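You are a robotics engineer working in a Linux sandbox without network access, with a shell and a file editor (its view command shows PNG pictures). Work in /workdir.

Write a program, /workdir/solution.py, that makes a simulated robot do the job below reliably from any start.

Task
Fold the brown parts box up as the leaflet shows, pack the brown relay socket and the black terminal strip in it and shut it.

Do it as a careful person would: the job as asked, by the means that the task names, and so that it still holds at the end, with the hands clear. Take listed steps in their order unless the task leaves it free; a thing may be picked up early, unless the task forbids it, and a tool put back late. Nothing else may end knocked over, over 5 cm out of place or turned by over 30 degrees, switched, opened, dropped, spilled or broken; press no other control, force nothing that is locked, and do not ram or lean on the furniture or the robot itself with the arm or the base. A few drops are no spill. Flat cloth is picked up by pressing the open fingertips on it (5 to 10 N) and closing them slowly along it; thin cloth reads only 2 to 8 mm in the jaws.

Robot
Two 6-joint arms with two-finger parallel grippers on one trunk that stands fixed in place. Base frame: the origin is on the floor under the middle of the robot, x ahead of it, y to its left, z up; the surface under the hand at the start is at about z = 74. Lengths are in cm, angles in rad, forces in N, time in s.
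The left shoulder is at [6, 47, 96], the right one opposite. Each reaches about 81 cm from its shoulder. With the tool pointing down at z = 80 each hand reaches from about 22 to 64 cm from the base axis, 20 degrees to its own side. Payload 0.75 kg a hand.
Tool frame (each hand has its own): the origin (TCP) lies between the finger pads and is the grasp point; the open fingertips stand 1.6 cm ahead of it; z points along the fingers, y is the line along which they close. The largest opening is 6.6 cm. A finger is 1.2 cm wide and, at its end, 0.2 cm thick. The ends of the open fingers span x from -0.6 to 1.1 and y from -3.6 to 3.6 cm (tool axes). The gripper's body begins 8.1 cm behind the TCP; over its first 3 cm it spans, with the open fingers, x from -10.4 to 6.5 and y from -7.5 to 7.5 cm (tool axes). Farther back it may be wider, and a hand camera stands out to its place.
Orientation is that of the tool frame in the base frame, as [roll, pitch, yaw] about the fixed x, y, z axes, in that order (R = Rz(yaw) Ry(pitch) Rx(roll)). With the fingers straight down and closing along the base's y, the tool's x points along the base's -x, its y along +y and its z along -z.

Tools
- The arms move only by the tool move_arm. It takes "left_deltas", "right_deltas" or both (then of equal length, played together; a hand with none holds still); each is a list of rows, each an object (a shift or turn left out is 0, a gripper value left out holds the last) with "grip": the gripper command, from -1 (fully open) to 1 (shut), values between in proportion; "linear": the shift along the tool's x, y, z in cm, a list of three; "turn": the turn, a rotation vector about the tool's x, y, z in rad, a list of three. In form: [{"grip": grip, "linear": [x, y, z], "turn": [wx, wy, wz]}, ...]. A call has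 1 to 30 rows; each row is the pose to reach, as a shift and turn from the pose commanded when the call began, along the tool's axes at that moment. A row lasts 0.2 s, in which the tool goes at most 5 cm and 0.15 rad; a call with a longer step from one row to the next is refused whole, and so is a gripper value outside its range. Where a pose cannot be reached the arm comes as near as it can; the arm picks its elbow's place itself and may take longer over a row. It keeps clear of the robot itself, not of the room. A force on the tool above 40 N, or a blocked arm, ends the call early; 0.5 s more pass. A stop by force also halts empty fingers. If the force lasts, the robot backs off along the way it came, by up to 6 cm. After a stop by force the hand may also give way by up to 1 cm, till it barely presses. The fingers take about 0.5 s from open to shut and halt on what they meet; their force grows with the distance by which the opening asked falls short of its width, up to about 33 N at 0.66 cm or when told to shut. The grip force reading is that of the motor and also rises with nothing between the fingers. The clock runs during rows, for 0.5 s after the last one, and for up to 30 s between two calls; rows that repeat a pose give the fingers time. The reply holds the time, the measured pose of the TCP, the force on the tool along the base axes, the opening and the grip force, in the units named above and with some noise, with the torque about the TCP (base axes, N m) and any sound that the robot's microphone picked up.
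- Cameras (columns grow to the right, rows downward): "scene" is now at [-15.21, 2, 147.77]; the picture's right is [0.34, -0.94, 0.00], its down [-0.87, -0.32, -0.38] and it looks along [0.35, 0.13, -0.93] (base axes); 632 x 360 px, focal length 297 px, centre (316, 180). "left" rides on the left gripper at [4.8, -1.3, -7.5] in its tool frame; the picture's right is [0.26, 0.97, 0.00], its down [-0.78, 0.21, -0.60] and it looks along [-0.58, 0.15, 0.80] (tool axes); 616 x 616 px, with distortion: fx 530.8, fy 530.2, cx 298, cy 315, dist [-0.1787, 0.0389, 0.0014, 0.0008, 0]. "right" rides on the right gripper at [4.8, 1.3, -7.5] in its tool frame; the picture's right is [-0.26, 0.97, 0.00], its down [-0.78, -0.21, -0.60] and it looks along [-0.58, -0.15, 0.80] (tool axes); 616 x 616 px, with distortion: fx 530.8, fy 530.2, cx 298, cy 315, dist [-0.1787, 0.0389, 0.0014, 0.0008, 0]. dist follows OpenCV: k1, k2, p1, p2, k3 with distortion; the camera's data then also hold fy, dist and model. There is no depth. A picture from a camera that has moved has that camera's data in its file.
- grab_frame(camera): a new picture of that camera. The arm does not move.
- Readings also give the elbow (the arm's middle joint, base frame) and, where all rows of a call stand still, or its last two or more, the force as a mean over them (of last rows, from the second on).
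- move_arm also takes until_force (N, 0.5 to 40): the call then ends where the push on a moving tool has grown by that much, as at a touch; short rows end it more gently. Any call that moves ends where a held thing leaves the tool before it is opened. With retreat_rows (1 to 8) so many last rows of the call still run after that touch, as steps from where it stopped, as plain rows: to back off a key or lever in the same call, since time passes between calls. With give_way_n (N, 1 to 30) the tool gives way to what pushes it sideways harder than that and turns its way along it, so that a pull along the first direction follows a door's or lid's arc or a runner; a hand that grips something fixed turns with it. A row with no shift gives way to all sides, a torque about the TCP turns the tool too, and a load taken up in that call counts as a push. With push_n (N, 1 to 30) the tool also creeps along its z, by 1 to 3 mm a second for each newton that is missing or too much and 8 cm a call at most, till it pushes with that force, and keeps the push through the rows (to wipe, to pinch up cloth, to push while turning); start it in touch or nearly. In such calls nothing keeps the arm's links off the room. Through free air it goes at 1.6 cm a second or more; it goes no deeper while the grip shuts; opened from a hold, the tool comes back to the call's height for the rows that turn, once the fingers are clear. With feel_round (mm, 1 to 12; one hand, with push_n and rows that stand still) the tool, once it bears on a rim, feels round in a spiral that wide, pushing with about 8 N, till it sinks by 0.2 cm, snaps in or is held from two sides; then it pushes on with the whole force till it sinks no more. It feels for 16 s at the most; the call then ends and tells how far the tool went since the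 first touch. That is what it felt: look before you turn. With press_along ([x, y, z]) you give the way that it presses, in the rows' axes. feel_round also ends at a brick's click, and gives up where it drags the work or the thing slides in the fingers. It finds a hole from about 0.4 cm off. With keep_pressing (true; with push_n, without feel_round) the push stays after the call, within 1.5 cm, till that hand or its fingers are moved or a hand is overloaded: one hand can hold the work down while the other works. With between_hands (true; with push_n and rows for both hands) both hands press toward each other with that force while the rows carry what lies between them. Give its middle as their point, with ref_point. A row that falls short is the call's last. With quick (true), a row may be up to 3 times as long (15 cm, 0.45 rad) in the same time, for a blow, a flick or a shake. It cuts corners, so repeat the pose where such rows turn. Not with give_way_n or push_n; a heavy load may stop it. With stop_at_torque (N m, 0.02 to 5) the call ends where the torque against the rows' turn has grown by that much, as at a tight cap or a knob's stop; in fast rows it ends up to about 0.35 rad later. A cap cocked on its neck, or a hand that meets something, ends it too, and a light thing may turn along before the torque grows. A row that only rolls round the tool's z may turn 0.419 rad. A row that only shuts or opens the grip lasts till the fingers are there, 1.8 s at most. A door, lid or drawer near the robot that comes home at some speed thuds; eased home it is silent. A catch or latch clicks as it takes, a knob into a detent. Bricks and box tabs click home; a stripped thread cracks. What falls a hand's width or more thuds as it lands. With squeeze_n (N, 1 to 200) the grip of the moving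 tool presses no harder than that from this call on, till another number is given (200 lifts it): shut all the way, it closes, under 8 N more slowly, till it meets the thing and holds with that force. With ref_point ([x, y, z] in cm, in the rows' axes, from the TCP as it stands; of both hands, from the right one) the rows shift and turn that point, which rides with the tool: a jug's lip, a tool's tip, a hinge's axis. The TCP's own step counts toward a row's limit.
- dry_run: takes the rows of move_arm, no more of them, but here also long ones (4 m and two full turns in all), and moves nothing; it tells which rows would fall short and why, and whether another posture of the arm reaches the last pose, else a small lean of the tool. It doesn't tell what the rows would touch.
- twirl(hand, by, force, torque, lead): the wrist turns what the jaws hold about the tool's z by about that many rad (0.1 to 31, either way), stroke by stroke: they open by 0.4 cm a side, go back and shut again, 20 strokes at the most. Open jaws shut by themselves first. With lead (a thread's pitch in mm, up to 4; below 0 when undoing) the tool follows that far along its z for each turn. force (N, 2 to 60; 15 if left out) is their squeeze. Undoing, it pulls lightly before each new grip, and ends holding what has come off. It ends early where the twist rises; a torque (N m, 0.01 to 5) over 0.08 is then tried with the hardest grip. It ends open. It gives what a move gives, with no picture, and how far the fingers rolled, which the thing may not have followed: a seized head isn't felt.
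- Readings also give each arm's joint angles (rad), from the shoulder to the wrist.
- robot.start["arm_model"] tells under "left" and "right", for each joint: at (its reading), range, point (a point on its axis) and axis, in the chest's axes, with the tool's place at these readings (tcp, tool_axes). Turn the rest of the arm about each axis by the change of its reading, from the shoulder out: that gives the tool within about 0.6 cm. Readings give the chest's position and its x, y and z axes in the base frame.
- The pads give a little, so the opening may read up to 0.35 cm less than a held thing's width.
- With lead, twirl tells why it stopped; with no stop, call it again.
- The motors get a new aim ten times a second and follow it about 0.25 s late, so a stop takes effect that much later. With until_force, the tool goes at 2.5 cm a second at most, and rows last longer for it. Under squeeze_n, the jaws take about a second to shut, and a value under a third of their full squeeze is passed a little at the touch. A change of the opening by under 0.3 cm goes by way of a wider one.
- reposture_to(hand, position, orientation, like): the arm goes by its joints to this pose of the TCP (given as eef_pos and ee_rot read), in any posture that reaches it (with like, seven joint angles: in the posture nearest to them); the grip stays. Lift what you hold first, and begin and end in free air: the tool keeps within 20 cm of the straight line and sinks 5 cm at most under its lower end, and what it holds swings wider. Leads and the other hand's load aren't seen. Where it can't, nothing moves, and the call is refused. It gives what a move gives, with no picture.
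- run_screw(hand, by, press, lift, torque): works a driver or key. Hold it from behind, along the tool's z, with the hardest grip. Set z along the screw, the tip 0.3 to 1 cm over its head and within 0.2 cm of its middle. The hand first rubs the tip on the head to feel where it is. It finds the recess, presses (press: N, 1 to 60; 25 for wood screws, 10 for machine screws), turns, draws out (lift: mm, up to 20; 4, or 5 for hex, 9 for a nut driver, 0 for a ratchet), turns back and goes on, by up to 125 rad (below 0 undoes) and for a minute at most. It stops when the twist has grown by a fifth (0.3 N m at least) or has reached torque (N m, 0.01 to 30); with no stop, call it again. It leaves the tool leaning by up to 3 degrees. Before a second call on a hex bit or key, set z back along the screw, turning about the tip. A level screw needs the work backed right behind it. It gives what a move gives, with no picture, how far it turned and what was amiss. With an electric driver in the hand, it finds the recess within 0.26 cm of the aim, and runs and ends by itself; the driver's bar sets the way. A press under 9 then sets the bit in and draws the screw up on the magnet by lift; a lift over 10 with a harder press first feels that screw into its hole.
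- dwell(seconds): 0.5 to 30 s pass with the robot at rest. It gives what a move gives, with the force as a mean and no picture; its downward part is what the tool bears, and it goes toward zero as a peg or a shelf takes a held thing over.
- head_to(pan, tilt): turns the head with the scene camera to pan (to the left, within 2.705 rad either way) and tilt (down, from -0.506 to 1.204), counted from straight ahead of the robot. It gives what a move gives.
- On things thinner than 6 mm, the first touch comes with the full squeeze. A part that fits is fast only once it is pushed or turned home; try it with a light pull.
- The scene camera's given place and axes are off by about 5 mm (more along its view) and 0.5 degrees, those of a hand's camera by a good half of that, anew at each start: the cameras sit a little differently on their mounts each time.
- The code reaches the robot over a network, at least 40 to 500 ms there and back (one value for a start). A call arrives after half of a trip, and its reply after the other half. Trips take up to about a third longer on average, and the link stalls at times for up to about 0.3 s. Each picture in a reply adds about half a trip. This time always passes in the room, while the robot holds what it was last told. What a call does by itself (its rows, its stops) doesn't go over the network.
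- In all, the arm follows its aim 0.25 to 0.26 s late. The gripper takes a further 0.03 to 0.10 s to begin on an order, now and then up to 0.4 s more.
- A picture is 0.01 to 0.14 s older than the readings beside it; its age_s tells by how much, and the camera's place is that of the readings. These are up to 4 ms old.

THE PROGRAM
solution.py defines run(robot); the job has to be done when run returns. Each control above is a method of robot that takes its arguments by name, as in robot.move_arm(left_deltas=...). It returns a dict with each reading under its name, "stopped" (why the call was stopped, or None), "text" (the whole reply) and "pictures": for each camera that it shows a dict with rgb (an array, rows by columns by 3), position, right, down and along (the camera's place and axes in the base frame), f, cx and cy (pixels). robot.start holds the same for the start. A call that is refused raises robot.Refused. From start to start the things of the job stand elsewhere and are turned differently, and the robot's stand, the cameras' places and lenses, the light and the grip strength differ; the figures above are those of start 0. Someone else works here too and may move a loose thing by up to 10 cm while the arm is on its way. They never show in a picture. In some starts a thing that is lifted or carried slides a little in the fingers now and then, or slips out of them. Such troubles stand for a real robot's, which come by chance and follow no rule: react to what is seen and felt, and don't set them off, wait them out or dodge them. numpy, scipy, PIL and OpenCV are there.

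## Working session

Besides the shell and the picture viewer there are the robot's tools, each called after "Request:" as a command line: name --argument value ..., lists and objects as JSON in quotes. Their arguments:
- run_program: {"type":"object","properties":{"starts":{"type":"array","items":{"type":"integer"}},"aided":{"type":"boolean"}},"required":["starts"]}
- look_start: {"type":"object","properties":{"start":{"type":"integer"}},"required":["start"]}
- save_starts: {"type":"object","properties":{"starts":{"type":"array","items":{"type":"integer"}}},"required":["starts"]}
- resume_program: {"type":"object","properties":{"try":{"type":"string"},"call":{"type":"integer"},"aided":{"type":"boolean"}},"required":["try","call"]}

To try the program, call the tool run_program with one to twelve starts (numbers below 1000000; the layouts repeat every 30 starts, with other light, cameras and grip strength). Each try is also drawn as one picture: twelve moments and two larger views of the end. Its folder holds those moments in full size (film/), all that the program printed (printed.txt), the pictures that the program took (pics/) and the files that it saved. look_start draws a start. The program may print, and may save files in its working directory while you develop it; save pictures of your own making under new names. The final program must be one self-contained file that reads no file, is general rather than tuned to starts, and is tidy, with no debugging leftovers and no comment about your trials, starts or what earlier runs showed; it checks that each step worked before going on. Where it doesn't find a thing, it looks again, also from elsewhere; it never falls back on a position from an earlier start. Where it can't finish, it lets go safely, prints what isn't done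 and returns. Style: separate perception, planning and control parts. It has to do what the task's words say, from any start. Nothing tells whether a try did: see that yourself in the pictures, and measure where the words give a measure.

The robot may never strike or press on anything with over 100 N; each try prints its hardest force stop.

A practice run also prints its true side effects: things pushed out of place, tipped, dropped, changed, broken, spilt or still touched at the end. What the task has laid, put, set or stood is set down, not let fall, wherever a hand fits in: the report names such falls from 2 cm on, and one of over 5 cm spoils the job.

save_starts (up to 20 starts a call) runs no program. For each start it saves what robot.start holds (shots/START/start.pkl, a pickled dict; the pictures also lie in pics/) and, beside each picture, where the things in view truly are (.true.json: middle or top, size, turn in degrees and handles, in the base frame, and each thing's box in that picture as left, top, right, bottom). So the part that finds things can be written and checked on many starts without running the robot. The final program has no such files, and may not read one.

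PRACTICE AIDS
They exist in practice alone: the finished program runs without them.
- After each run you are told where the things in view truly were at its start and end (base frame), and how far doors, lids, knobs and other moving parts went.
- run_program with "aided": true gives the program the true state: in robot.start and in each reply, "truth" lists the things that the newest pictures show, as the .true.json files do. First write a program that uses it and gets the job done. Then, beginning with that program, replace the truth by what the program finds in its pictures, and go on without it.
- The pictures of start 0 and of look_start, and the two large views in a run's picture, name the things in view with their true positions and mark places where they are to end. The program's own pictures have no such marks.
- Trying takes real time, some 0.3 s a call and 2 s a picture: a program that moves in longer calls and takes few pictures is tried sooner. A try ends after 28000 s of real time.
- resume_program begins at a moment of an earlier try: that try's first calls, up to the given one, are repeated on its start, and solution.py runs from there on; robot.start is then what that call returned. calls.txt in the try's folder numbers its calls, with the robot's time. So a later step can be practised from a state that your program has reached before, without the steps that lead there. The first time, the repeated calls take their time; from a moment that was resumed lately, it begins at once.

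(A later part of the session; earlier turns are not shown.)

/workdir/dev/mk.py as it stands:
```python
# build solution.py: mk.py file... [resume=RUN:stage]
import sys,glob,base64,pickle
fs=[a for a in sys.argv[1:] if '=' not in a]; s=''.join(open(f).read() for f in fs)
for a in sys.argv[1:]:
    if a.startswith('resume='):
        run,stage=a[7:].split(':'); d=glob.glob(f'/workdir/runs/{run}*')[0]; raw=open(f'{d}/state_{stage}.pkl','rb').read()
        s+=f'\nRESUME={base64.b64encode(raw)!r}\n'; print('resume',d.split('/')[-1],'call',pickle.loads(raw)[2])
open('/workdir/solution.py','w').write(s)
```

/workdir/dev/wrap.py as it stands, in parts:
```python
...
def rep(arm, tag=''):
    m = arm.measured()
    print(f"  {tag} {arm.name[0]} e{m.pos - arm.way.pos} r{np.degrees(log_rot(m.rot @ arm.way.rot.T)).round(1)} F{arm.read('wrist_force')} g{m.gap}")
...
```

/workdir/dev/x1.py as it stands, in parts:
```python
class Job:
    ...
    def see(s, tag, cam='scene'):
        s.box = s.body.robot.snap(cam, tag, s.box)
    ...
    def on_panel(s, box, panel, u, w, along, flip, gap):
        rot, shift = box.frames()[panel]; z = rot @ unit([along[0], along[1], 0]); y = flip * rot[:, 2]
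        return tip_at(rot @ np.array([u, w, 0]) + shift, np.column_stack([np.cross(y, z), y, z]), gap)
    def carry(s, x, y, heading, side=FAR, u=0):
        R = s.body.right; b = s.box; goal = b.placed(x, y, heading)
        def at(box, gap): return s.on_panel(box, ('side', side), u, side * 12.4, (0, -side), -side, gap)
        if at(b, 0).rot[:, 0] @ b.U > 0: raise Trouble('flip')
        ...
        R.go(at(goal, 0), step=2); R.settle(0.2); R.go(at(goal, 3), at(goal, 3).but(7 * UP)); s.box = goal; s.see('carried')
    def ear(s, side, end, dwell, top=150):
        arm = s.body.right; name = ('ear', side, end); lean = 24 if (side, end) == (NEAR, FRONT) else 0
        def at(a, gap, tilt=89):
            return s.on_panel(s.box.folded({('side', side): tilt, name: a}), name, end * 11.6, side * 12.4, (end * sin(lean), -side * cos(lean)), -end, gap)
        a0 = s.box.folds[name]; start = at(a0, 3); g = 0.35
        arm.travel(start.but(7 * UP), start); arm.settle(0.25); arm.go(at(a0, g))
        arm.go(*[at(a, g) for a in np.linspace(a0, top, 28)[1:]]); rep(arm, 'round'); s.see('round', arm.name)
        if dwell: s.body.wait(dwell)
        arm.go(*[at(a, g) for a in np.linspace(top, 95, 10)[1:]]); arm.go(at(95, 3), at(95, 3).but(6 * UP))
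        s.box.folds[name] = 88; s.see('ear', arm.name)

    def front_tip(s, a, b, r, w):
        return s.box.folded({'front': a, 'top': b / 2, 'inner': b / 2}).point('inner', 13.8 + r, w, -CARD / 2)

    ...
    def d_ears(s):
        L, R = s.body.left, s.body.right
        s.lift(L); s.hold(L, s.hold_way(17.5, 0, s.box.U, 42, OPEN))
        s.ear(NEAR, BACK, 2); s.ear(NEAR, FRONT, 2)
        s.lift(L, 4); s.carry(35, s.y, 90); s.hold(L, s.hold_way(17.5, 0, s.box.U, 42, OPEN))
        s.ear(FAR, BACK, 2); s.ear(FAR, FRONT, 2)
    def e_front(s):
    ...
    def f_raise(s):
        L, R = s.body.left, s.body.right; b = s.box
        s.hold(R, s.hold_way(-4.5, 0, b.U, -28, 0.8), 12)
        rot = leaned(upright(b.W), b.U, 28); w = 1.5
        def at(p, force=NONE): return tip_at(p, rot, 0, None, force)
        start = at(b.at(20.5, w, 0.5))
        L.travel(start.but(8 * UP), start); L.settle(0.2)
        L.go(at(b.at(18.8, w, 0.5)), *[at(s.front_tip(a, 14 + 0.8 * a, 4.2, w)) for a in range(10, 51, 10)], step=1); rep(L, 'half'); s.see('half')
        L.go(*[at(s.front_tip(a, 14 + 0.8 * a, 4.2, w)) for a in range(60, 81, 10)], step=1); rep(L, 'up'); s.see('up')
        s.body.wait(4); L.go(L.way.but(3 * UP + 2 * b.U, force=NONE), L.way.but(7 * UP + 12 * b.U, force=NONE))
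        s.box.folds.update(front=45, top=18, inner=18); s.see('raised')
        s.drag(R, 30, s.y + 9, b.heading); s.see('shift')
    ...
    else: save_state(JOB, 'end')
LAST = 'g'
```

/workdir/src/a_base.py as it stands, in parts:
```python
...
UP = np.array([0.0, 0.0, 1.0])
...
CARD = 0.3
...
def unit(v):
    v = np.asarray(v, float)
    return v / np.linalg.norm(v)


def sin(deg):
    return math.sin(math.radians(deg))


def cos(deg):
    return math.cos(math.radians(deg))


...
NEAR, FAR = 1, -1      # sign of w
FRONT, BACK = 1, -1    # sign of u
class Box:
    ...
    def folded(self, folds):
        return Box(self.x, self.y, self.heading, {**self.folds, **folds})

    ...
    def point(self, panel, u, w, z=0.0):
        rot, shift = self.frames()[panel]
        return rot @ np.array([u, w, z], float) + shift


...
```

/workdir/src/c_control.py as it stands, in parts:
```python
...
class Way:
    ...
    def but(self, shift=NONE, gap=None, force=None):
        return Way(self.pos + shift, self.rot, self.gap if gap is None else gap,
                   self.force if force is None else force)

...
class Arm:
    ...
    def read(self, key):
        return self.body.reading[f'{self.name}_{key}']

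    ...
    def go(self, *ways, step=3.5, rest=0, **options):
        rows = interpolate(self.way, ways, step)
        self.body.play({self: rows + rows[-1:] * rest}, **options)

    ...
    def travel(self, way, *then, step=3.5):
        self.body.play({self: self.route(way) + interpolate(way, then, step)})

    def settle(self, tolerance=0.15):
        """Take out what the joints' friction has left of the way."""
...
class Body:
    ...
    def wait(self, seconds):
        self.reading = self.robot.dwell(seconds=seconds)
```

Request:
resume_program --try "034_start24" --call 115 --aided true

```text
start 24: the program ran to its end; ended at 315 s after 75 calls; force stops 1, the hardest at 43 N; side effects: lot box is still touched; picture: runs/035_start24/film.png
truly, at the start (base frame, cm): brown parts box middle [39.2, -4.7, 74.1], turned -178.0 degrees; brown relay socket middle [46.5, 21.1, 75.9], turned 173.0 degrees; brown parts box inside top [39.2, -4.9, 74.3], turned -178.0 degrees; black terminal strip middle [49.0, 31.2, 75.9], turned -112.0 degrees; brown parts box inner wall middle [38.6, 11.8, 74.1], turned to -0.0 degrees (shut 90.0, open 0.0); brown parts box wall top middle [38.7, 8.8, 74.1], turned to -0.0 degrees (shut 90.0, open 0.0); order board middle [47.7, 26.5, 74.5], turned 168.0 degrees; brown parts box front wall middle [38.9, 5.7, 74.1], turned to -0.0 degrees (shut 90.0, open 0.0); brown parts box right side middle [27.3, -5.1, 74.1], turned to -0.0 degrees (shut 90.0, open 0.0); brown parts box back wall middle [39.6, -15.1, 74.1], turned to -0.0 degrees (shut 90.0, open 0.0); brown parts box right front ear middle [27.0, 5.1, 74.1], turned to -0.0 degrees (shut 90.0, open 0.0); brown parts box right back ear middle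 [27.7, -15.4, 74.1], turned to 0.0 degrees (shut 90.0, open 0.0); brown parts box left front ear middle [50.8, 6.0, 74.1], turned to -0.0 degrees (shut 90.0, open 0.0); brown parts box left side middle [51.2, -4.3, 74.1], turned to -0.0 degrees (shut 90.0, open 0.0); brown parts box left back ear middle [51.5, -14.5, 74.1], turned to 0.0 degrees (shut 90.0, open 0.0); brown parts box lid middle [40.0, -25.0, 74.1], turned to 0.0 degrees (shut 90.0, open 0.0)
truly, at the end (base frame, cm): brown parts box middle [29.9, -8.9, 74.1], turned 168.0 degrees; brown relay socket middle [46.5, 21.1, 75.9], turned 173.0 degrees; brown parts box inside top [29.9, -9.0, 74.3], turned 168.0 degrees; brown parts box back wall middle [27.8, -19.1, 74.1], turned to 0.1 degrees (shut 90.0, open 0.0); brown parts box right back ear middle [22.3, -15.2, 76.9], turned to 82.0 degrees (shut 90.0, open 0.0); brown parts box inner wall middle [32.0, 1.2, 81.1], turned to 71.8 degrees (shut 90.0, open 0.0); brown parts box right side middle [20.9, -7.1, 76.9], turned to 90.0 degrees (shut 90.0, open 0.0); brown parts box left side middle [39.2, -10.8, 76.9], turned to 83.7 degrees (shut 90.0, open 0.0); brown parts box left back ear middle [38.8, -20.7, 76.7], turned to -33.1 degrees (shut 90.0, open 0.0); brown parts box front wall middle [31.8, 0.4, 76.2], turned to 49.0 degrees (shut 90.0, open 0.0); brown parts box right front ear middle [25.3, -0.3, 76.9], turned to 87.2 degrees (shut 90.0, open 0.0); brown parts box lid middle [25.9, -28.8, 74.2], turned to -0.1 degrees (shut 90.0, open 0.0); brown parts box left front ear middle [42.9, -1.7, 76.7], turned to -37.8 degrees (shut 90.0, open 0.0); brown parts box left lid wing middle [36.4, -31.3, 74.2], turned to 0.2 degrees (shut 90.0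, open 0.0); brown parts box lid flap middle [24.0, -38.0, 74.2], turned to 0.0 degrees (shut 90.0, open 0.0); order board middle [47.7, 26.5, 74.5], turned 168.0 degrees
truly, parts that move: brown parts box inner wall turns from 90 (shut) to 0 (open) degrees: -0 at the start, -0 to 122.8 on the way, 71.8 at the end; brown parts box wall top turns from 90 (shut) to 0 (open) degrees: -0 at the start, -0.8 to 14.6 on the way, 1.5 at the end; brown parts box front wall turns from 90 (shut) to 0 (open) degrees: -0 at the start, -4.8 to 88.9 on the way, 49 at the end; brown parts box right side turns from 90 (shut) to 0 (open) degrees: -0 at the start, -0 to 157.9 on the way, 90 at the end; brown parts box back wall turns from 90 (shut) to 0 (open) degrees: -0 at the start, -0.4 to 0.6 on the way, 0.1 at the end; brown parts box right front ear turns from 90 (shut) to 0 (open) degrees: -0 at the start, -68.6 to 146.4 on the way, 87.2 at the end; brown parts box right back ear turns from 90 (shut) to 0 (open) degrees: 0 at the start, -63.3 to 148.3 on the way, 82 at the end; brown parts box left front ear turns from 90 (shut) to 0 (open) degrees: -0 at the start, -65.5 to -0 on the way, -37.8 at the end
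] F[-2.9, 7.2, 0.7] g0.0
#23 t275 half: (28.7,-15.7,78) fr=54 to=11 in=38 sN=85 sF=93 eFf=-33 eFb=-33
  up l e[0.36 0.03 0.45] r[-0.5 -0.2  0.5] F[-3.2, 7.8, 3.4] g0.0
#24 t278 up: (28.7,-15.7,78) fr=88 to=15 in=45 sN=85 sF=91 eFf=-66 eFb=-33
#25 t284 raised: (28.7,-15.7,78) fr=48 in=24 sN=85 sF=83 eFf=-38 eFb=-33
  drag r e[ 0.15 -0.16  0.11] r[ 0.  -0.3 -0. ] F[-2.0, -3.4, 17.1] g0.84
#26 t287 shift: (30.1,-10.1,78) fr=45 in=23 sN=85 sF=83 eFf=-38 eFb=-33
== g_roll call 157 t287
#27 t287 start: (30.1,-10.1,78) fr=45 in=23 sN=85 sF=83 eFf=-38 eFb=-33
  flat l e[0.38 0.02 0.59] r[-0.8 -0.3  0.5] F[-2.9, 7.0, 3.4] g3.66
#28 t295 flat: (30.1,-10.1,78) fr=85 to=13 in=70 sN=85 sF=84 eFf=-51 eFb=-33
  t45 l e[ 0.39  0.21 -0.1 ] r[ 0.5 -0.2  0.4] F[-1.4, 5.2, 15.8] g3.64
#29 t297 t45: (30.1,-10.1,78) fr=84 to=13 in=91 sN=85 sF=83 eFf=-45 eFb=-33
  t65 l e[ 0.42  0.28 -0.13] r[ 0.3 -0.4  0.5] F[1.1, -0.1, 20.5] g3.67
#30 t298 t65: (30.1,-10.1,78) fr=85 to=13 in=107 sN=85 sF=83 eFf=-45 eFb=-33
  t85 l e[0.41 0.25 0.05] r[ 0.3 -0.4  0.6] F[-3.5, 7.5, 22.6] g3.67
#31 t299 t85: (30.1,-10.1,78) fr=85 to=13 in=110 sN=86 sF=83 eFf=-45 eFb=-33
  off l e[0.34 0.25 0.05] r[-0.  -0.   0.5] F[-3.9, 10.4, 0.5] g5.57
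#32 t303 off: (30.1,-10.1,78) fr=67 to=2 in=68 sN=86 sF=83 eFf=-38 eFb=-33
  105 l e[0.3  0.11 0.53] r[-0.1 -0.3  0.3] F[4.3, -7.4, 3.6] g4.91
#33 t305 105: (30.1,-10.1,78) fr=70 to=7 in=101 sN=86 sF=83 eFf=-38 eFb=-33
  120 l e[ 0.15 -0.43  1.84] r[-1.4 -0.6  0.2] F[2.0, -4.8, 8.7] g4.58
#34 t307 120: (30.1,-10.1,78) fr=76 to=8 in=108 sN=88 sF=83 eFf=-38 eFb=-33
  135 l e[ 0.08 -0.86  2.69] r[-2.4 -0.9  0.1] F[-0.9, -1.9, 16.3] g3.98
#35 t308 135: (30.1,-10.1,78) fr=80 to=10 in=114 sN=90 sF=83 eFf=-42 eFb=-33
  150 l e[ 0.01 -1.25  3.25] r[-3.  -1.1 -0.1] F[-1.4, -2.6, 19.0] g3.2
#36 t309 150: (30.1,-10.1,78) fr=83 to=10 in=117 sN=90 sF=83 eFf=-43 eFb=-33
  165 l e[-0.09 -1.65  3.52] r[-3.7 -1.2 -0.6] F[-1.0, -4.7, 17.4] g2.16
#37 t310 165: (30.1,-10.1,78) fr=83 to=10 in=119 sN=90 sF=83 eFf=-43 eFb=-33
  180 l e[-0.16 -1.99  3.5 ] r[-4.3 -1.5 -0.9] F[0.8, -7.7, 15.1] g1.09
#38 t311 180: (30.1,-10.1,78) fr=84 to=9 in=121 sN=90 sF=83 eFf=-43 eFb=-33
  pinch l e[-0.11 -1.72  3.12] r[-4.1 -1.5 -0.8] F[-0.2, -5.1, 11.0] g0.01
#39 t313 pinch: (30.1,-10.1,78) fr=85 to=9 in=123 sN=90 sF=83 eFf=-44 eFb=-33
#40 t315 done: (29.9,-8.9,78) fr=49 in=72 sN=90 sF=84 eFf=-38 eFb=-33
#41 t315 done: (29.9,-8.9,78) fr=49 in=72 sN=90 eNf=87 sF=84 eFf=-38 eFb=-33
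== end call 190 t315
```

```bash
cd /workdir
python3 - <<'E'
s=open('dev/x1.py').read()
a=s.index("    def ear("); b=s.index("    def front_tip(")
s=s[:a]+'''    def ear(s, side, end, dwell, top=157):
        arm = s.body.right; name = ('ear', side, end); lean = 24 if (side, end) == (NEAR, FRONT) else 0; b = s.box
        def at(a, gap, bias=0):
            way = s.on_panel(b.folded({('side', side): 91, name: a}), name, end * 11.6, side * 12.7, (end * sin(lean), -side * cos(lean)), -end, gap)
            return way.but(-bias * side * b.W)
        a0 = b.folds[name]; start = at(a0, 3); g = 0.33
        arm.travel(start.but(7 * UP), start); arm.settle(0.25); arm.go(at(a0, g))
        arm.go(*[at(a, g, np.interp(a, (60, 110), (0.2, 0.6))) for a in np.linspace(a0, top, 29)[1:]]); rep(arm, 'round'); s.see('round', arm.name)
        if dwell: s.body.wait(dwell)
        last = at(90, 1.6).but(-0.65 * end * b.U * -1)
        arm.go(at(top - 10, 1.0, 0.6), *[at(a, 1.6, 0.4) for a in np.linspace(top - 17, 100, 6)], last, last, last.but(gap=3), last.but(6 * UP, 3))
        s.box.folds[name] = 88; s.see('ear', arm.name)

'''+s[b:]
s=s.replace("s.ear(NEAR, BACK, 2); s.ear(NEAR, FRONT, 2)","s.ear(NEAR, BACK, 2); s.ear(NEAR, FRONT, 6)").replace("s.ear(FAR, BACK, 2); s.ear(FAR, FRONT, 2)","s.ear(FAR, BACK, 2); s.ear(FAR, FRONT, 6)")
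s=s.replace("def at(box, gap): return s.on_panel(box, ('side', side)","def at(box, gap): return s.on_panel(box.folded({('side', side): 93}), ('side', side)")
a=s.index("        L.go(at(b.at(18.8, w, 0.5))"); b=s.index("        s.body.wait(4); L.go(")
s=s[:a]+'''        L.go(at(b.at(18.8, w, 0.5)), *[at(s.front_tip(a, 14 + 0.5 * a, 4.2, w)) for a in range(10, 51, 10)], step=1); rep(L, 'half'); s.see('half')
        L.go(at(s.front_tip(60, 38, 3.6, w)), at(s.front_tip(72, 36, 2.6, w)), at(s.front_tip(82, 34, 1.8, w)), at(s.front_tip(90, 34, 1.3, w)), step=1); rep(L, 'up'); s.see('up')
        for t, f in ((30, 3), (45, 5), (60, 6)):
            p = b.folded({'front': 92, 'top': t, 'inner': 20}).point('inner', 15.1, w, -CARD / 2)
            L.go(at(p, f * unit(-b.U * cos(t) - UP * sin(t))), step=1, rest=1); rep(L, f't{t}'); s.see(f't{t}')
'''+s[b:]
s=s.replace("LAST = 'g'","LAST = 'f'")
open('dev/x1.py','w').write(s)
E
python3 dev/mk.py src/a_base.py src/c_control.py dev/wrap.py dev/x1.py; python3 dev/dry.py 24 | tail -9
```

```text
!! 74 ear<d_ears r~d405:rail=1.1
== e_front call 102 t204
!! 75 lift<e_front l~rail:d405=1.1
!! 85 pick<e_front r~eFf:rail=1.4
!! 87 e_front r~eFf:rail=1.1
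== f_raise call 118 t228
!! 97 drag<f_raise r~eNb:d405=1.4 r~eFb:d405=1.4
== g_roll call 136 t255
dry ok t 254.7 calls 97
```

Request:
run_program --starts '[24]' --aided true

```text
start 24: the program ran to its end; ended at 306 s after 161 calls; force stops 0; side effects: lot box is still touched; picture: runs/036_start24/film.png
truly, at the start (base frame, cm): brown parts box middle [39.2, -4.7, 74.1], turned -178.0 degrees; brown relay socket middle [46.5, 21.1, 75.9], turned 173.0 degrees; brown parts box inside top [39.2, -4.9, 74.3], turned -178.0 degrees; black terminal strip middle [49.0, 31.2, 75.9], turned -112.0 degrees; brown parts box inner wall middle [38.6, 11.8, 74.1], turned to -0.0 degrees (shut 90.0, open 0.0); brown parts box wall top middle [38.7, 8.8, 74.1], turned to -0.0 degrees (shut 90.0, open 0.0); order board middle [47.7, 26.5, 74.5], turned 168.0 degrees; brown parts box front wall middle [38.9, 5.7, 74.1], turned to -0.0 degrees (shut 90.0, open 0.0); brown parts box right side middle [27.3, -5.1, 74.1], turned to -0.0 degrees (shut 90.0, open 0.0); brown parts box back wall middle [39.6, -15.1, 74.1], turned to -0.0 degrees (shut 90.0, open 0.0); brown parts box right front ear middle [27.0, 5.1, 74.1], turned to -0.0 degrees (shut 90.0, open 0.0); brown parts box right back ear middle [27.7, -15.4, 74.1], turned to 0.0 degrees (shut 90.0, open 0.0); brown parts box left front ear middle [50.8, 6.0, 74.1], turned to -0.0 degrees (shut 90.0, open 0.0); brown parts box left side middle [51.2, -4.3, 74.1], turned to -0.0 degrees (shut 90.0, open 0.0); brown parts box left back ear middle [51.5, -14.5, 74.1], turned to 0.0 degrees (shut 90.0, open 0.0); brown parts box lid middle [40.0, -25.0, 74.1], turned to 0.0 degrees (shut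 90.0, open 0.0)
truly, at the end (base frame, cm): brown parts box middle [30.5, -9.9, 74.1], turned 178.0 degrees; brown relay socket middle [46.5, 21.1, 75.9], turned 173.0 degrees; brown parts box inside top [30.5, -10.1, 74.3], turned 178.0 degrees; black terminal strip middle [49.0, 31.2, 75.9], turned -112.0 degrees; brown parts box back wall middle [30.0, -20.4, 74.2], turned to 0.2 degrees (shut 90.0, open 0.0); brown parts box right back ear middle [23.7, -17.3, 77.1], turned to 83.7 degrees (shut 90.0, open 0.0); brown parts box inner wall middle [31.0, 1.7, 81.6], turned to 9.6 degrees (shut 90.0, open 0.0); brown parts box wall top middle [31.0, 1.5, 78.6], turned to 30.0 degrees (shut 90.0, open 0.0); brown parts box left side middle [39.5, -10.3, 76.9], turned to 91.7 degrees (shut 90.0, open 0.0); brown parts box right side middle [21.1, -9.5, 76.9], turned to 85.4 degrees (shut 90.0, open 0.0); brown parts box front wall middle [30.9, -0.4, 76.2], turned to 47.8 degrees (shut 90.0, open 0.0); brown parts box left front ear middle [36.9, -2.9, 76.8], turned to 90.7 degrees (shut 90.0, open 0.0); brown parts box lid middle [29.6, -30.2, 74.2], turned to -0.2 degrees (shut 90.0, open 0.0); brown parts box left lid wing middle [40.4, -31.0, 74.2], turned to 0.1 degrees (shut 90.0, open 0.0); brown parts box lid flap middle [29.2, -39.7, 74.2], turned to 0.0 degrees (shut 90.0, open 0.0); order board middle [47.7, 26.5, 74.5], turned 168.0 degrees
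truly, parts that move: brown parts box inner wall turns from 90 (shut) to 0 (open) degrees: -0 at the start, -0 to 23.1 on the way, 9.6 at the end; brown parts box wall top turns from 90 (shut) to 0 (open) degrees: -0 at the start, -0.2 to 58.1 on the way, 30 at the end; brown parts box front wall turns from 90 (shut) to 0 (open) degrees: -0 at the start, -1.5 to 90.6 on the way, 47.8 at the end; brown parts box right side turns from 90 (shut) to 0 (open) degrees: -0 at the start, -0 to 157.8 on the way, 85.4 at the end; brown parts box back wall turns from 90 (shut) to 0 (open) degrees: -0 at the start, -0.4 to 0.6 on the way, 0.2 at the end; brown parts box right front ear turns from 90 (shut) to 0 (open) degrees: -0 at the start, -68.3 to 149.8 on the way, 87.2 at the end; brown parts box right back ear turns from 90 (shut) to 0 (open) degrees: 0 at the start, -63.3 to 151.2 on the way, 83.7 at the end; brown parts box left front ear turns from 90 (shut) to 0 (open) degrees: -0 at the start, -71.8 to 155.7 on the way, 90.7 at the end
thing left the tool; the commanded pose is now the measured one
  round r e[0.22 0.12 0.06] r[ 0.  -0.1  0.1] F[-2.2, -1.5, 4.3] g0.41
#13 t168 round: (41.1,-18.8,90) sN=92 eNf=150 eNb=85 sF=93 eFf=-40 eFb=-35
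#14 t180 ear: (41.1,-18.8,90) sN=85 eNf=88 eNb=84 sF=93 eFf=-40 eFb=-35
  grip r e[0.06 0.27 0.21] r[ 0.1 -0.3  0.5] F[4.4, 2.8, -0.7] g0.17
#15 t192 carried: (35.0,-18.7,90) sN=85 eNf=88 eNb=84 sF=92 eFf=-40 eFb=-35
  round r e[-0.07  0.07 -0.03] r[-0.   0.2 -0.1] F[-4.3, -2.3, 1.0] g0.44
#16 t206 round: (34.8,-18.9,89) sN=85 eNf=88 eNb=84 sF=90 eFf=-40 eFb=152
#17 t214 ear: (34.8,-18.9,89) sN=85 eNf=88 eNb=84 sF=88 eFf=-40 eFb=86
  round r e[ 0.1  -0.07  0.1 ] r[-0.2  0.1 -0.4] F[-4.1, -4.2, 1.9] g0.38
#18 t227 round: (34.3,-19.0,87) sN=85 eNf=88 eNb=84 sF=90 eFf=155 eFb=86
#19 t238 ear: (34.3,-19.0,87) sN=85 eNf=88 eNb=84 sF=88 eFf=92 eFb=86
== e_front call 116 t238
  grip r e[-0.18  0.2   0.2 ] r[ 0.2 -0.   0.5] F[2.0, 1.0, 0.0] g0.19
#20 t253 carried: (30.0,-18.7,90) sN=85 eNf=88 eNb=84 sF=92 eFf=92 eFb=86
  down 0.11 r e[-0.15 -0.2   0.11] r[-0.3  0.3  0.1] F[-0.6, -3.2, 25.7] g6.29
  squeeze r e[-0.14 -0.18  0.11] r[-0.3  0.4  0.1] F[-3.0, -6.5, 23.8] g6.1
  start 10.2 r e[-0.17 -0.26  0.04] r[-0.6 -0.1  0.1] F[1.2, 4.2, 16.3] g6.09
  up 0.0 r e[-0.25 -0.35 -0.56] r[-1.5 -1.   1.2] F[2.1, 4.7, 17.0] g4.56
#21 t272 picked: (30.0,-19.0,90) in=6 sN=85 eNf=88 eNb=84 sF=92 eFf=92 eFb=85
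#22 t275 inner: (30.0,-19.6,90) to=5 in=6 sN=85 eNf=88 eNb=84 sF=92 eFf=92 eFb=85
== f_raise call 140 t275
  half l e[ 0.3   0.27 -0.15] r[0.5 0.  0.1] F[-2.4, 7.8, 1.0] g0.0
#23 t291 half: (30.1,-19.5,90) fr=44 to=26 in=23 sN=85 eNf=88 eNb=84 sF=92 eFf=92
  up l e[0.4  0.1  0.45] r[-0.2 -0.2  0.2] F[-2.4, 7.7, 2.5] g0.0
#24 t293 up: (30.2,-19.5,90) fr=87 to=18 in=15 sN=85 eNb=84 sF=92 eFf=92
  t30 l e[ 0.5  -0.05  0.28] r[-0.4 -0.   0.6] F[-2.1, 11.1, 4.9] g0.0
#25 t294 t30: (30.2,-19.5,90) fr=91 to=27 in=20 sN=85 eNb=84 sF=92 eFf=92
  t45 l e[ 0.49 -0.17  0.18] r[-0.4 -0.1  0.4] F[0.0, 9.8, 6.4] g0.0
#26 t295 t45: (30.2,-19.5,90) fr=91 to=40 in=22 sN=85 eNb=84 sF=92 eFf=94
  t60 l e[ 0.5  -0.24  0.07] r[-0.4 -0.1  0.4] F[-2.2, 7.3, 6.6] g0.0
#27 t297 t60: (30.2,-19.5,90) fr=91 to=56 in=22 sN=85 eNb=84 sF=92 eFf=94
#28 t303 raised: (30.2,-19.5,90) fr=51 to=31 in=10 sN=85 eNf=88 eNb=84 sF=92 eFf=92
  drag r e[0.4  0.04 0.13] r[ 0.  -0.3 -0.5] F[-1.8, -2.7, 19.0] g0.86
#29 t306 shift: (30.5,-9.9,88) fr=48 to=30 in=10 sN=85 eNb=84 sF=92 eFf=91
== g_roll call 161 t306
```

```bash
cd /workdir; ls; wc -l src/* dev/*; ls runs | tail -5
```

```text
dev
pics
runs
shots
solution.py
src
start0
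tmp
  212 src/a_base.py
  215 src/c_control.py
   18 dev/a2.py
   19 dev/a3.py
   28 dev/a4.py
   17 dev/a5.py
   26 dev/cal1.py
   23 dev/cal2.py
   52 dev/cal3.py
   75 dev/dry.py
   15 dev/e1.py
   28 dev/e2.py
   37 dev/e3.py
   15 dev/e4.py
   52 dev/fit0.py
   24 dev/fr1.py
   24 dev/kin.py
   24 dev/lay.py
   59 dev/lib0.py
  122 dev/lib1.py
    8 dev/mk.py
   23 dev/show.py
   19 dev/t1.py
   15 dev/vis.py
   70 dev/wrap.py
  148 dev/x1.py
   20 dev/x2.py
   27 dev/x3.py
   24 dev/x4.py
 1439 total
032_start24
033_start24
034_start24
035_start24
036_start24
```

```bash
cd /workdir; cat src/a_base.py
```

```text
import math
import re

import cv2
import numpy as np
from scipy import ndimage
from scipy.optimize import least_squares
from scipy.spatial.transform import Rotation

# ======================================================================
# Geometry (cm, N, s; angles of folds and leans in degrees)
# ======================================================================

UP = np.array([0.0, 0.0, 1.0])
NONE = np.zeros(3)
TABLE = 74.0
CARD = 0.3
OPEN = 6.6


def unit(v):
    v = np.asarray(v, float)
    return v / np.linalg.norm(v)


def sin(deg):
    return math.sin(math.radians(deg))


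def cos(deg):
    return math.cos(math.radians(deg))


def wrap(deg, period=360.0):
    return (deg + period / 2) % period - period / 2


def rodrigues(axis, rad):
    x, y, z = axis
    c, s = math.cos(rad), math.sin(rad)
    k = 1 - c
    return np.array([[c + x * x * k, x * y * k - z * s, x * z * k + y * s],
                     [y * x * k + z * s, c + y * y * k, y * z * k - x * s],
                     [z * x * k - y * s, z * y * k + x * s, c + z * z * k]])


def turn(axis, deg):
    return rodrigues(axis, math.radians(deg))


def exp_rot(v):
    angle = math.sqrt(v[0] ** 2 + v[1] ** 2 + v[2] ** 2)
    return rodrigues(np.asarray(v) / angle, angle) if angle > 1e-14 else np.eye(3)


def log_rot(rot):
    return Rotation.from_matrix(rot).as_rotvec()


def nearest_rot(matrix):
    u, _, v = np.linalg.svd(matrix)
    return u @ v


def upright(x_axis):
    """Tool orientation with the fingers straight down and the tool's x along x_axis."""
    x = unit([x_axis[0], x_axis[1], 0.0])
    return np.column_stack([x, np.cross(-UP, x), -UP])


def leaned(rot, toward, deg):
    """rot with the gripper's body leaned by deg toward a horizontal direction."""
    return turn(unit(np.cross(UP, toward)), deg) @ rot


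def _panels():
    """The blank: name -> (parent, point on the crease, outward direction, outline).

    Its frame lies in the middle of the base: u points to the front wall, w = z x u.
    """
    def strip(u0, w0, u1, w1):
        return [(u0, -w0), (u1, -w1), (u1, w1), (u0, w0)]

    panels = {
        'base': (None, None, None, strip(-7.7, 9.15, 7.65, 9.15)),
        'front': ('base', (7.65, 0), (1, 0), strip(7.65, 9.25, 13.15, 9.25)),
        'top': ('front', (13.15, 0), (1, 0), strip(13.15, 9.1, 13.8, 9.0)),
        'inner': ('top', (13.8, 0), (1, 0), strip(13.8, 8.88, 19.25, 8.62)),
        'back': ('base', (-7.7, 0), (-1, 0), strip(-7.7, 9.25, -13.2, 9.25)),
        'lid': ('back', (-13.2, 0), (-1, 0), strip(-13.2, 8.6, -27.4, 8.6)),
        'flap': ('lid', (-27.4, 0), (-1, 0), strip(-27.4, 8.3, -32.15, 7.05)),
    }
    ear = [(7.3, 9.5), (13.33, 9.5), (13.33, 13.5), (11.3, 14.48), (7.3, 14.48)]
    wing = [(-13.68, 8.6), (-14.27, 10.12), (-15.3, 11.3), (-16.9, 12.46), (-18.92, 13.41),
            (-24.95, 13.42), (-26.8, 8.6)]
    for s in (1, -1):
        panels['side', s] = ('base', (0, 9.15 * s), (0, s),
                             [(-7.3, 9.15 * s), (7.3, 9.15 * s), (7.3, 14.68 * s), (-7.3, 14.68 * s)])
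        panels['wing', s] = ('lid', (0, 8.6 * s), (0, s), [(u, w * s) for u, w in wing])
        for e in (1, -1):
            panels['ear', s, e] = (('side', s), (7.3 * e, 0), (e, 0), [(u * e, w * s) for u, w in ear])
    return panels


PANELS = _panels()
NEAR, FAR = 1, -1      # sign of w
FRONT, BACK = 1, -1    # sign of u


class Box:
    """Where the box lies and how far each crease is folded."""

    def __init__(self, x, y, heading, folds=None):
        self.x, self.y, self.heading = float(x), float(y), float(heading)
        self.folds = dict(folds) if folds else {name: 0.0 for name in PANELS if name != 'base'}
        self.rot = turn(UP, self.heading)
        self.U, self.W = self.rot[:, 0], self.rot[:, 1]
        self.origin = np.array([self.x, self.y, TABLE])

    def placed(self, x, y, heading):
        return Box(x, y, heading, self.folds)

    def folded(self, folds):
        return Box(self.x, self.y, self.heading, {**self.folds, **folds})

    def at(self, u, w, z):
        return self.origin + self.rot @ np.array([u, w, z], float)

    def frames(self):
        """For each panel (rot, shift) from flat coordinates (z = 0 in mid card) to the base frame."""
        frames = {'base': (self.rot, self.origin + CARD / 2 * UP)}
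        for name, (parent, point, out, _) in PANELS.items():
            if parent:
                rot, shift = frames[parent]
                fold = turn((out[1], -out[0], 0), self.folds[name])
                pivot = np.array([point[0], point[1], 0.0])
                frames[name] = (rot @ fold, shift + rot @ (pivot - fold @ pivot))
        return frames

    def point(self, panel, u, w, z=0.0):
        rot, shift = self.frames()[panel]
        return rot @ np.array([u, w, z], float) + shift


JOINTS = [0, 1, 3, 4, 5, 6]


class Kinematics:
    """An arm's chain, in terms of its joint readings; offsets say how far the true angles differ."""

    def __init__(self, model, offsets=0.0):
        chest = np.array([0, 0, 96.0])
        self.model = model
        self.home = np.array(model['at'])[JOINTS] - offsets
        self.limits = np.array(model['range'])[JOINTS]
        self.points = np.array(model['point'])[JOINTS] + chest
        self.axes = np.array([unit(model['axis'][j]) for j in JOINTS])
        self.tcp = np.array(model['tcp']) + chest
        self.tool = nearest_rot(np.array(model['tool_axes']).T)
        self.shoulder = self.points[1]

    def chain(self, q):
        """TCP, tool orientation, and the joints' axes and places."""
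        rot, shift, axes, points = np.eye(3), np.zeros(3), [], []
        for axis, point, angle in zip(self.axes, self.points, q - self.home):
            axes.append(rot @ axis)
            points.append(rot @ point + shift)
            step = rodrigues(axis, angle)
            shift = shift + rot @ (point - step @ point)
            rot = rot @ step
        return rot @ self.tcp + shift, rot @ self.tool, np.array(axes), np.array(points)

    def forward(self, q):
        pos, rot, axes, points = self.chain(q)
        return pos, rot, np.vstack([np.cross(axes, pos - points).T, axes.T])

    def weight(self, q):
        """The torque (N m) of the arm's own weight at each joint."""
        tcp, _, axes, points = self.chain(q)
        torque = np.zeros(6)
        for last, mass, middle in ((1, 0.8, (points[1] + points[2]) / 2), (2, 0.9, (points[2] + points[4]) / 2),
                                   (5, 0.9, 0.6 * points[4] + 0.4 * tcp)):
            torque[:last + 1] += 0.098 * mass * np.sum(np.cross(middle - points, -UP) * axes, axis=1)[:last + 1]
        return torque

    def inverse(self, pos, rot, q):
        """Joint angles near q for a pose, and whether they reach it."""
        q = np.array(q, float)
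        weight = np.array([1, 1, 1, 20, 20, 20.0])
        for _ in range(40):
            p, r, jac = self.forward(q)
            error = np.r_[pos - p, log_rot(rot @ r.T)] * weight
            if np.linalg.norm(error) < 2e-3:
                break
            jac = jac * weight[:, None]
            step = np.linalg.solve(jac.T @ jac + 0.3 * np.eye(6), jac.T @ error)
            q = np.clip(q + step * min(1, 0.4 / np.abs(step).max()), *self.limits.T)
        return q, np.linalg.norm(error) < 0.05 and q[2] > 0.15

    def posture(self, pos, rot):
        """The plainest joint angles for a pose (wrist least twisted), or None if it is out of reach."""
        reach = pos - 20 * rot[:, 2] - self.shoulder
        rest = self.tcp - self.shoulder
        swing = math.atan2(reach[1], reach[0]) - math.atan2(rest[1], rest[0])
        found = []
        for twist, roll in ((0, 0), (0, 2.2), (0, -2.2), (1.3, -1.3), (-1.3, 1.3)):
            q, reached = self.inverse(pos, rot, [self.home[0] + swing * self.axes[0][2], 0.6, 1.7, twist, 0.7, roll])
            if reached:
                found.append(q)
                if abs(q[3]) < 1.6 and abs(q[5]) < 2.7:
                    break
        return min(found, key=lambda q: abs(q[3]) + 3 * max(0, abs(q[5]) - 2.7), default=None)
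```

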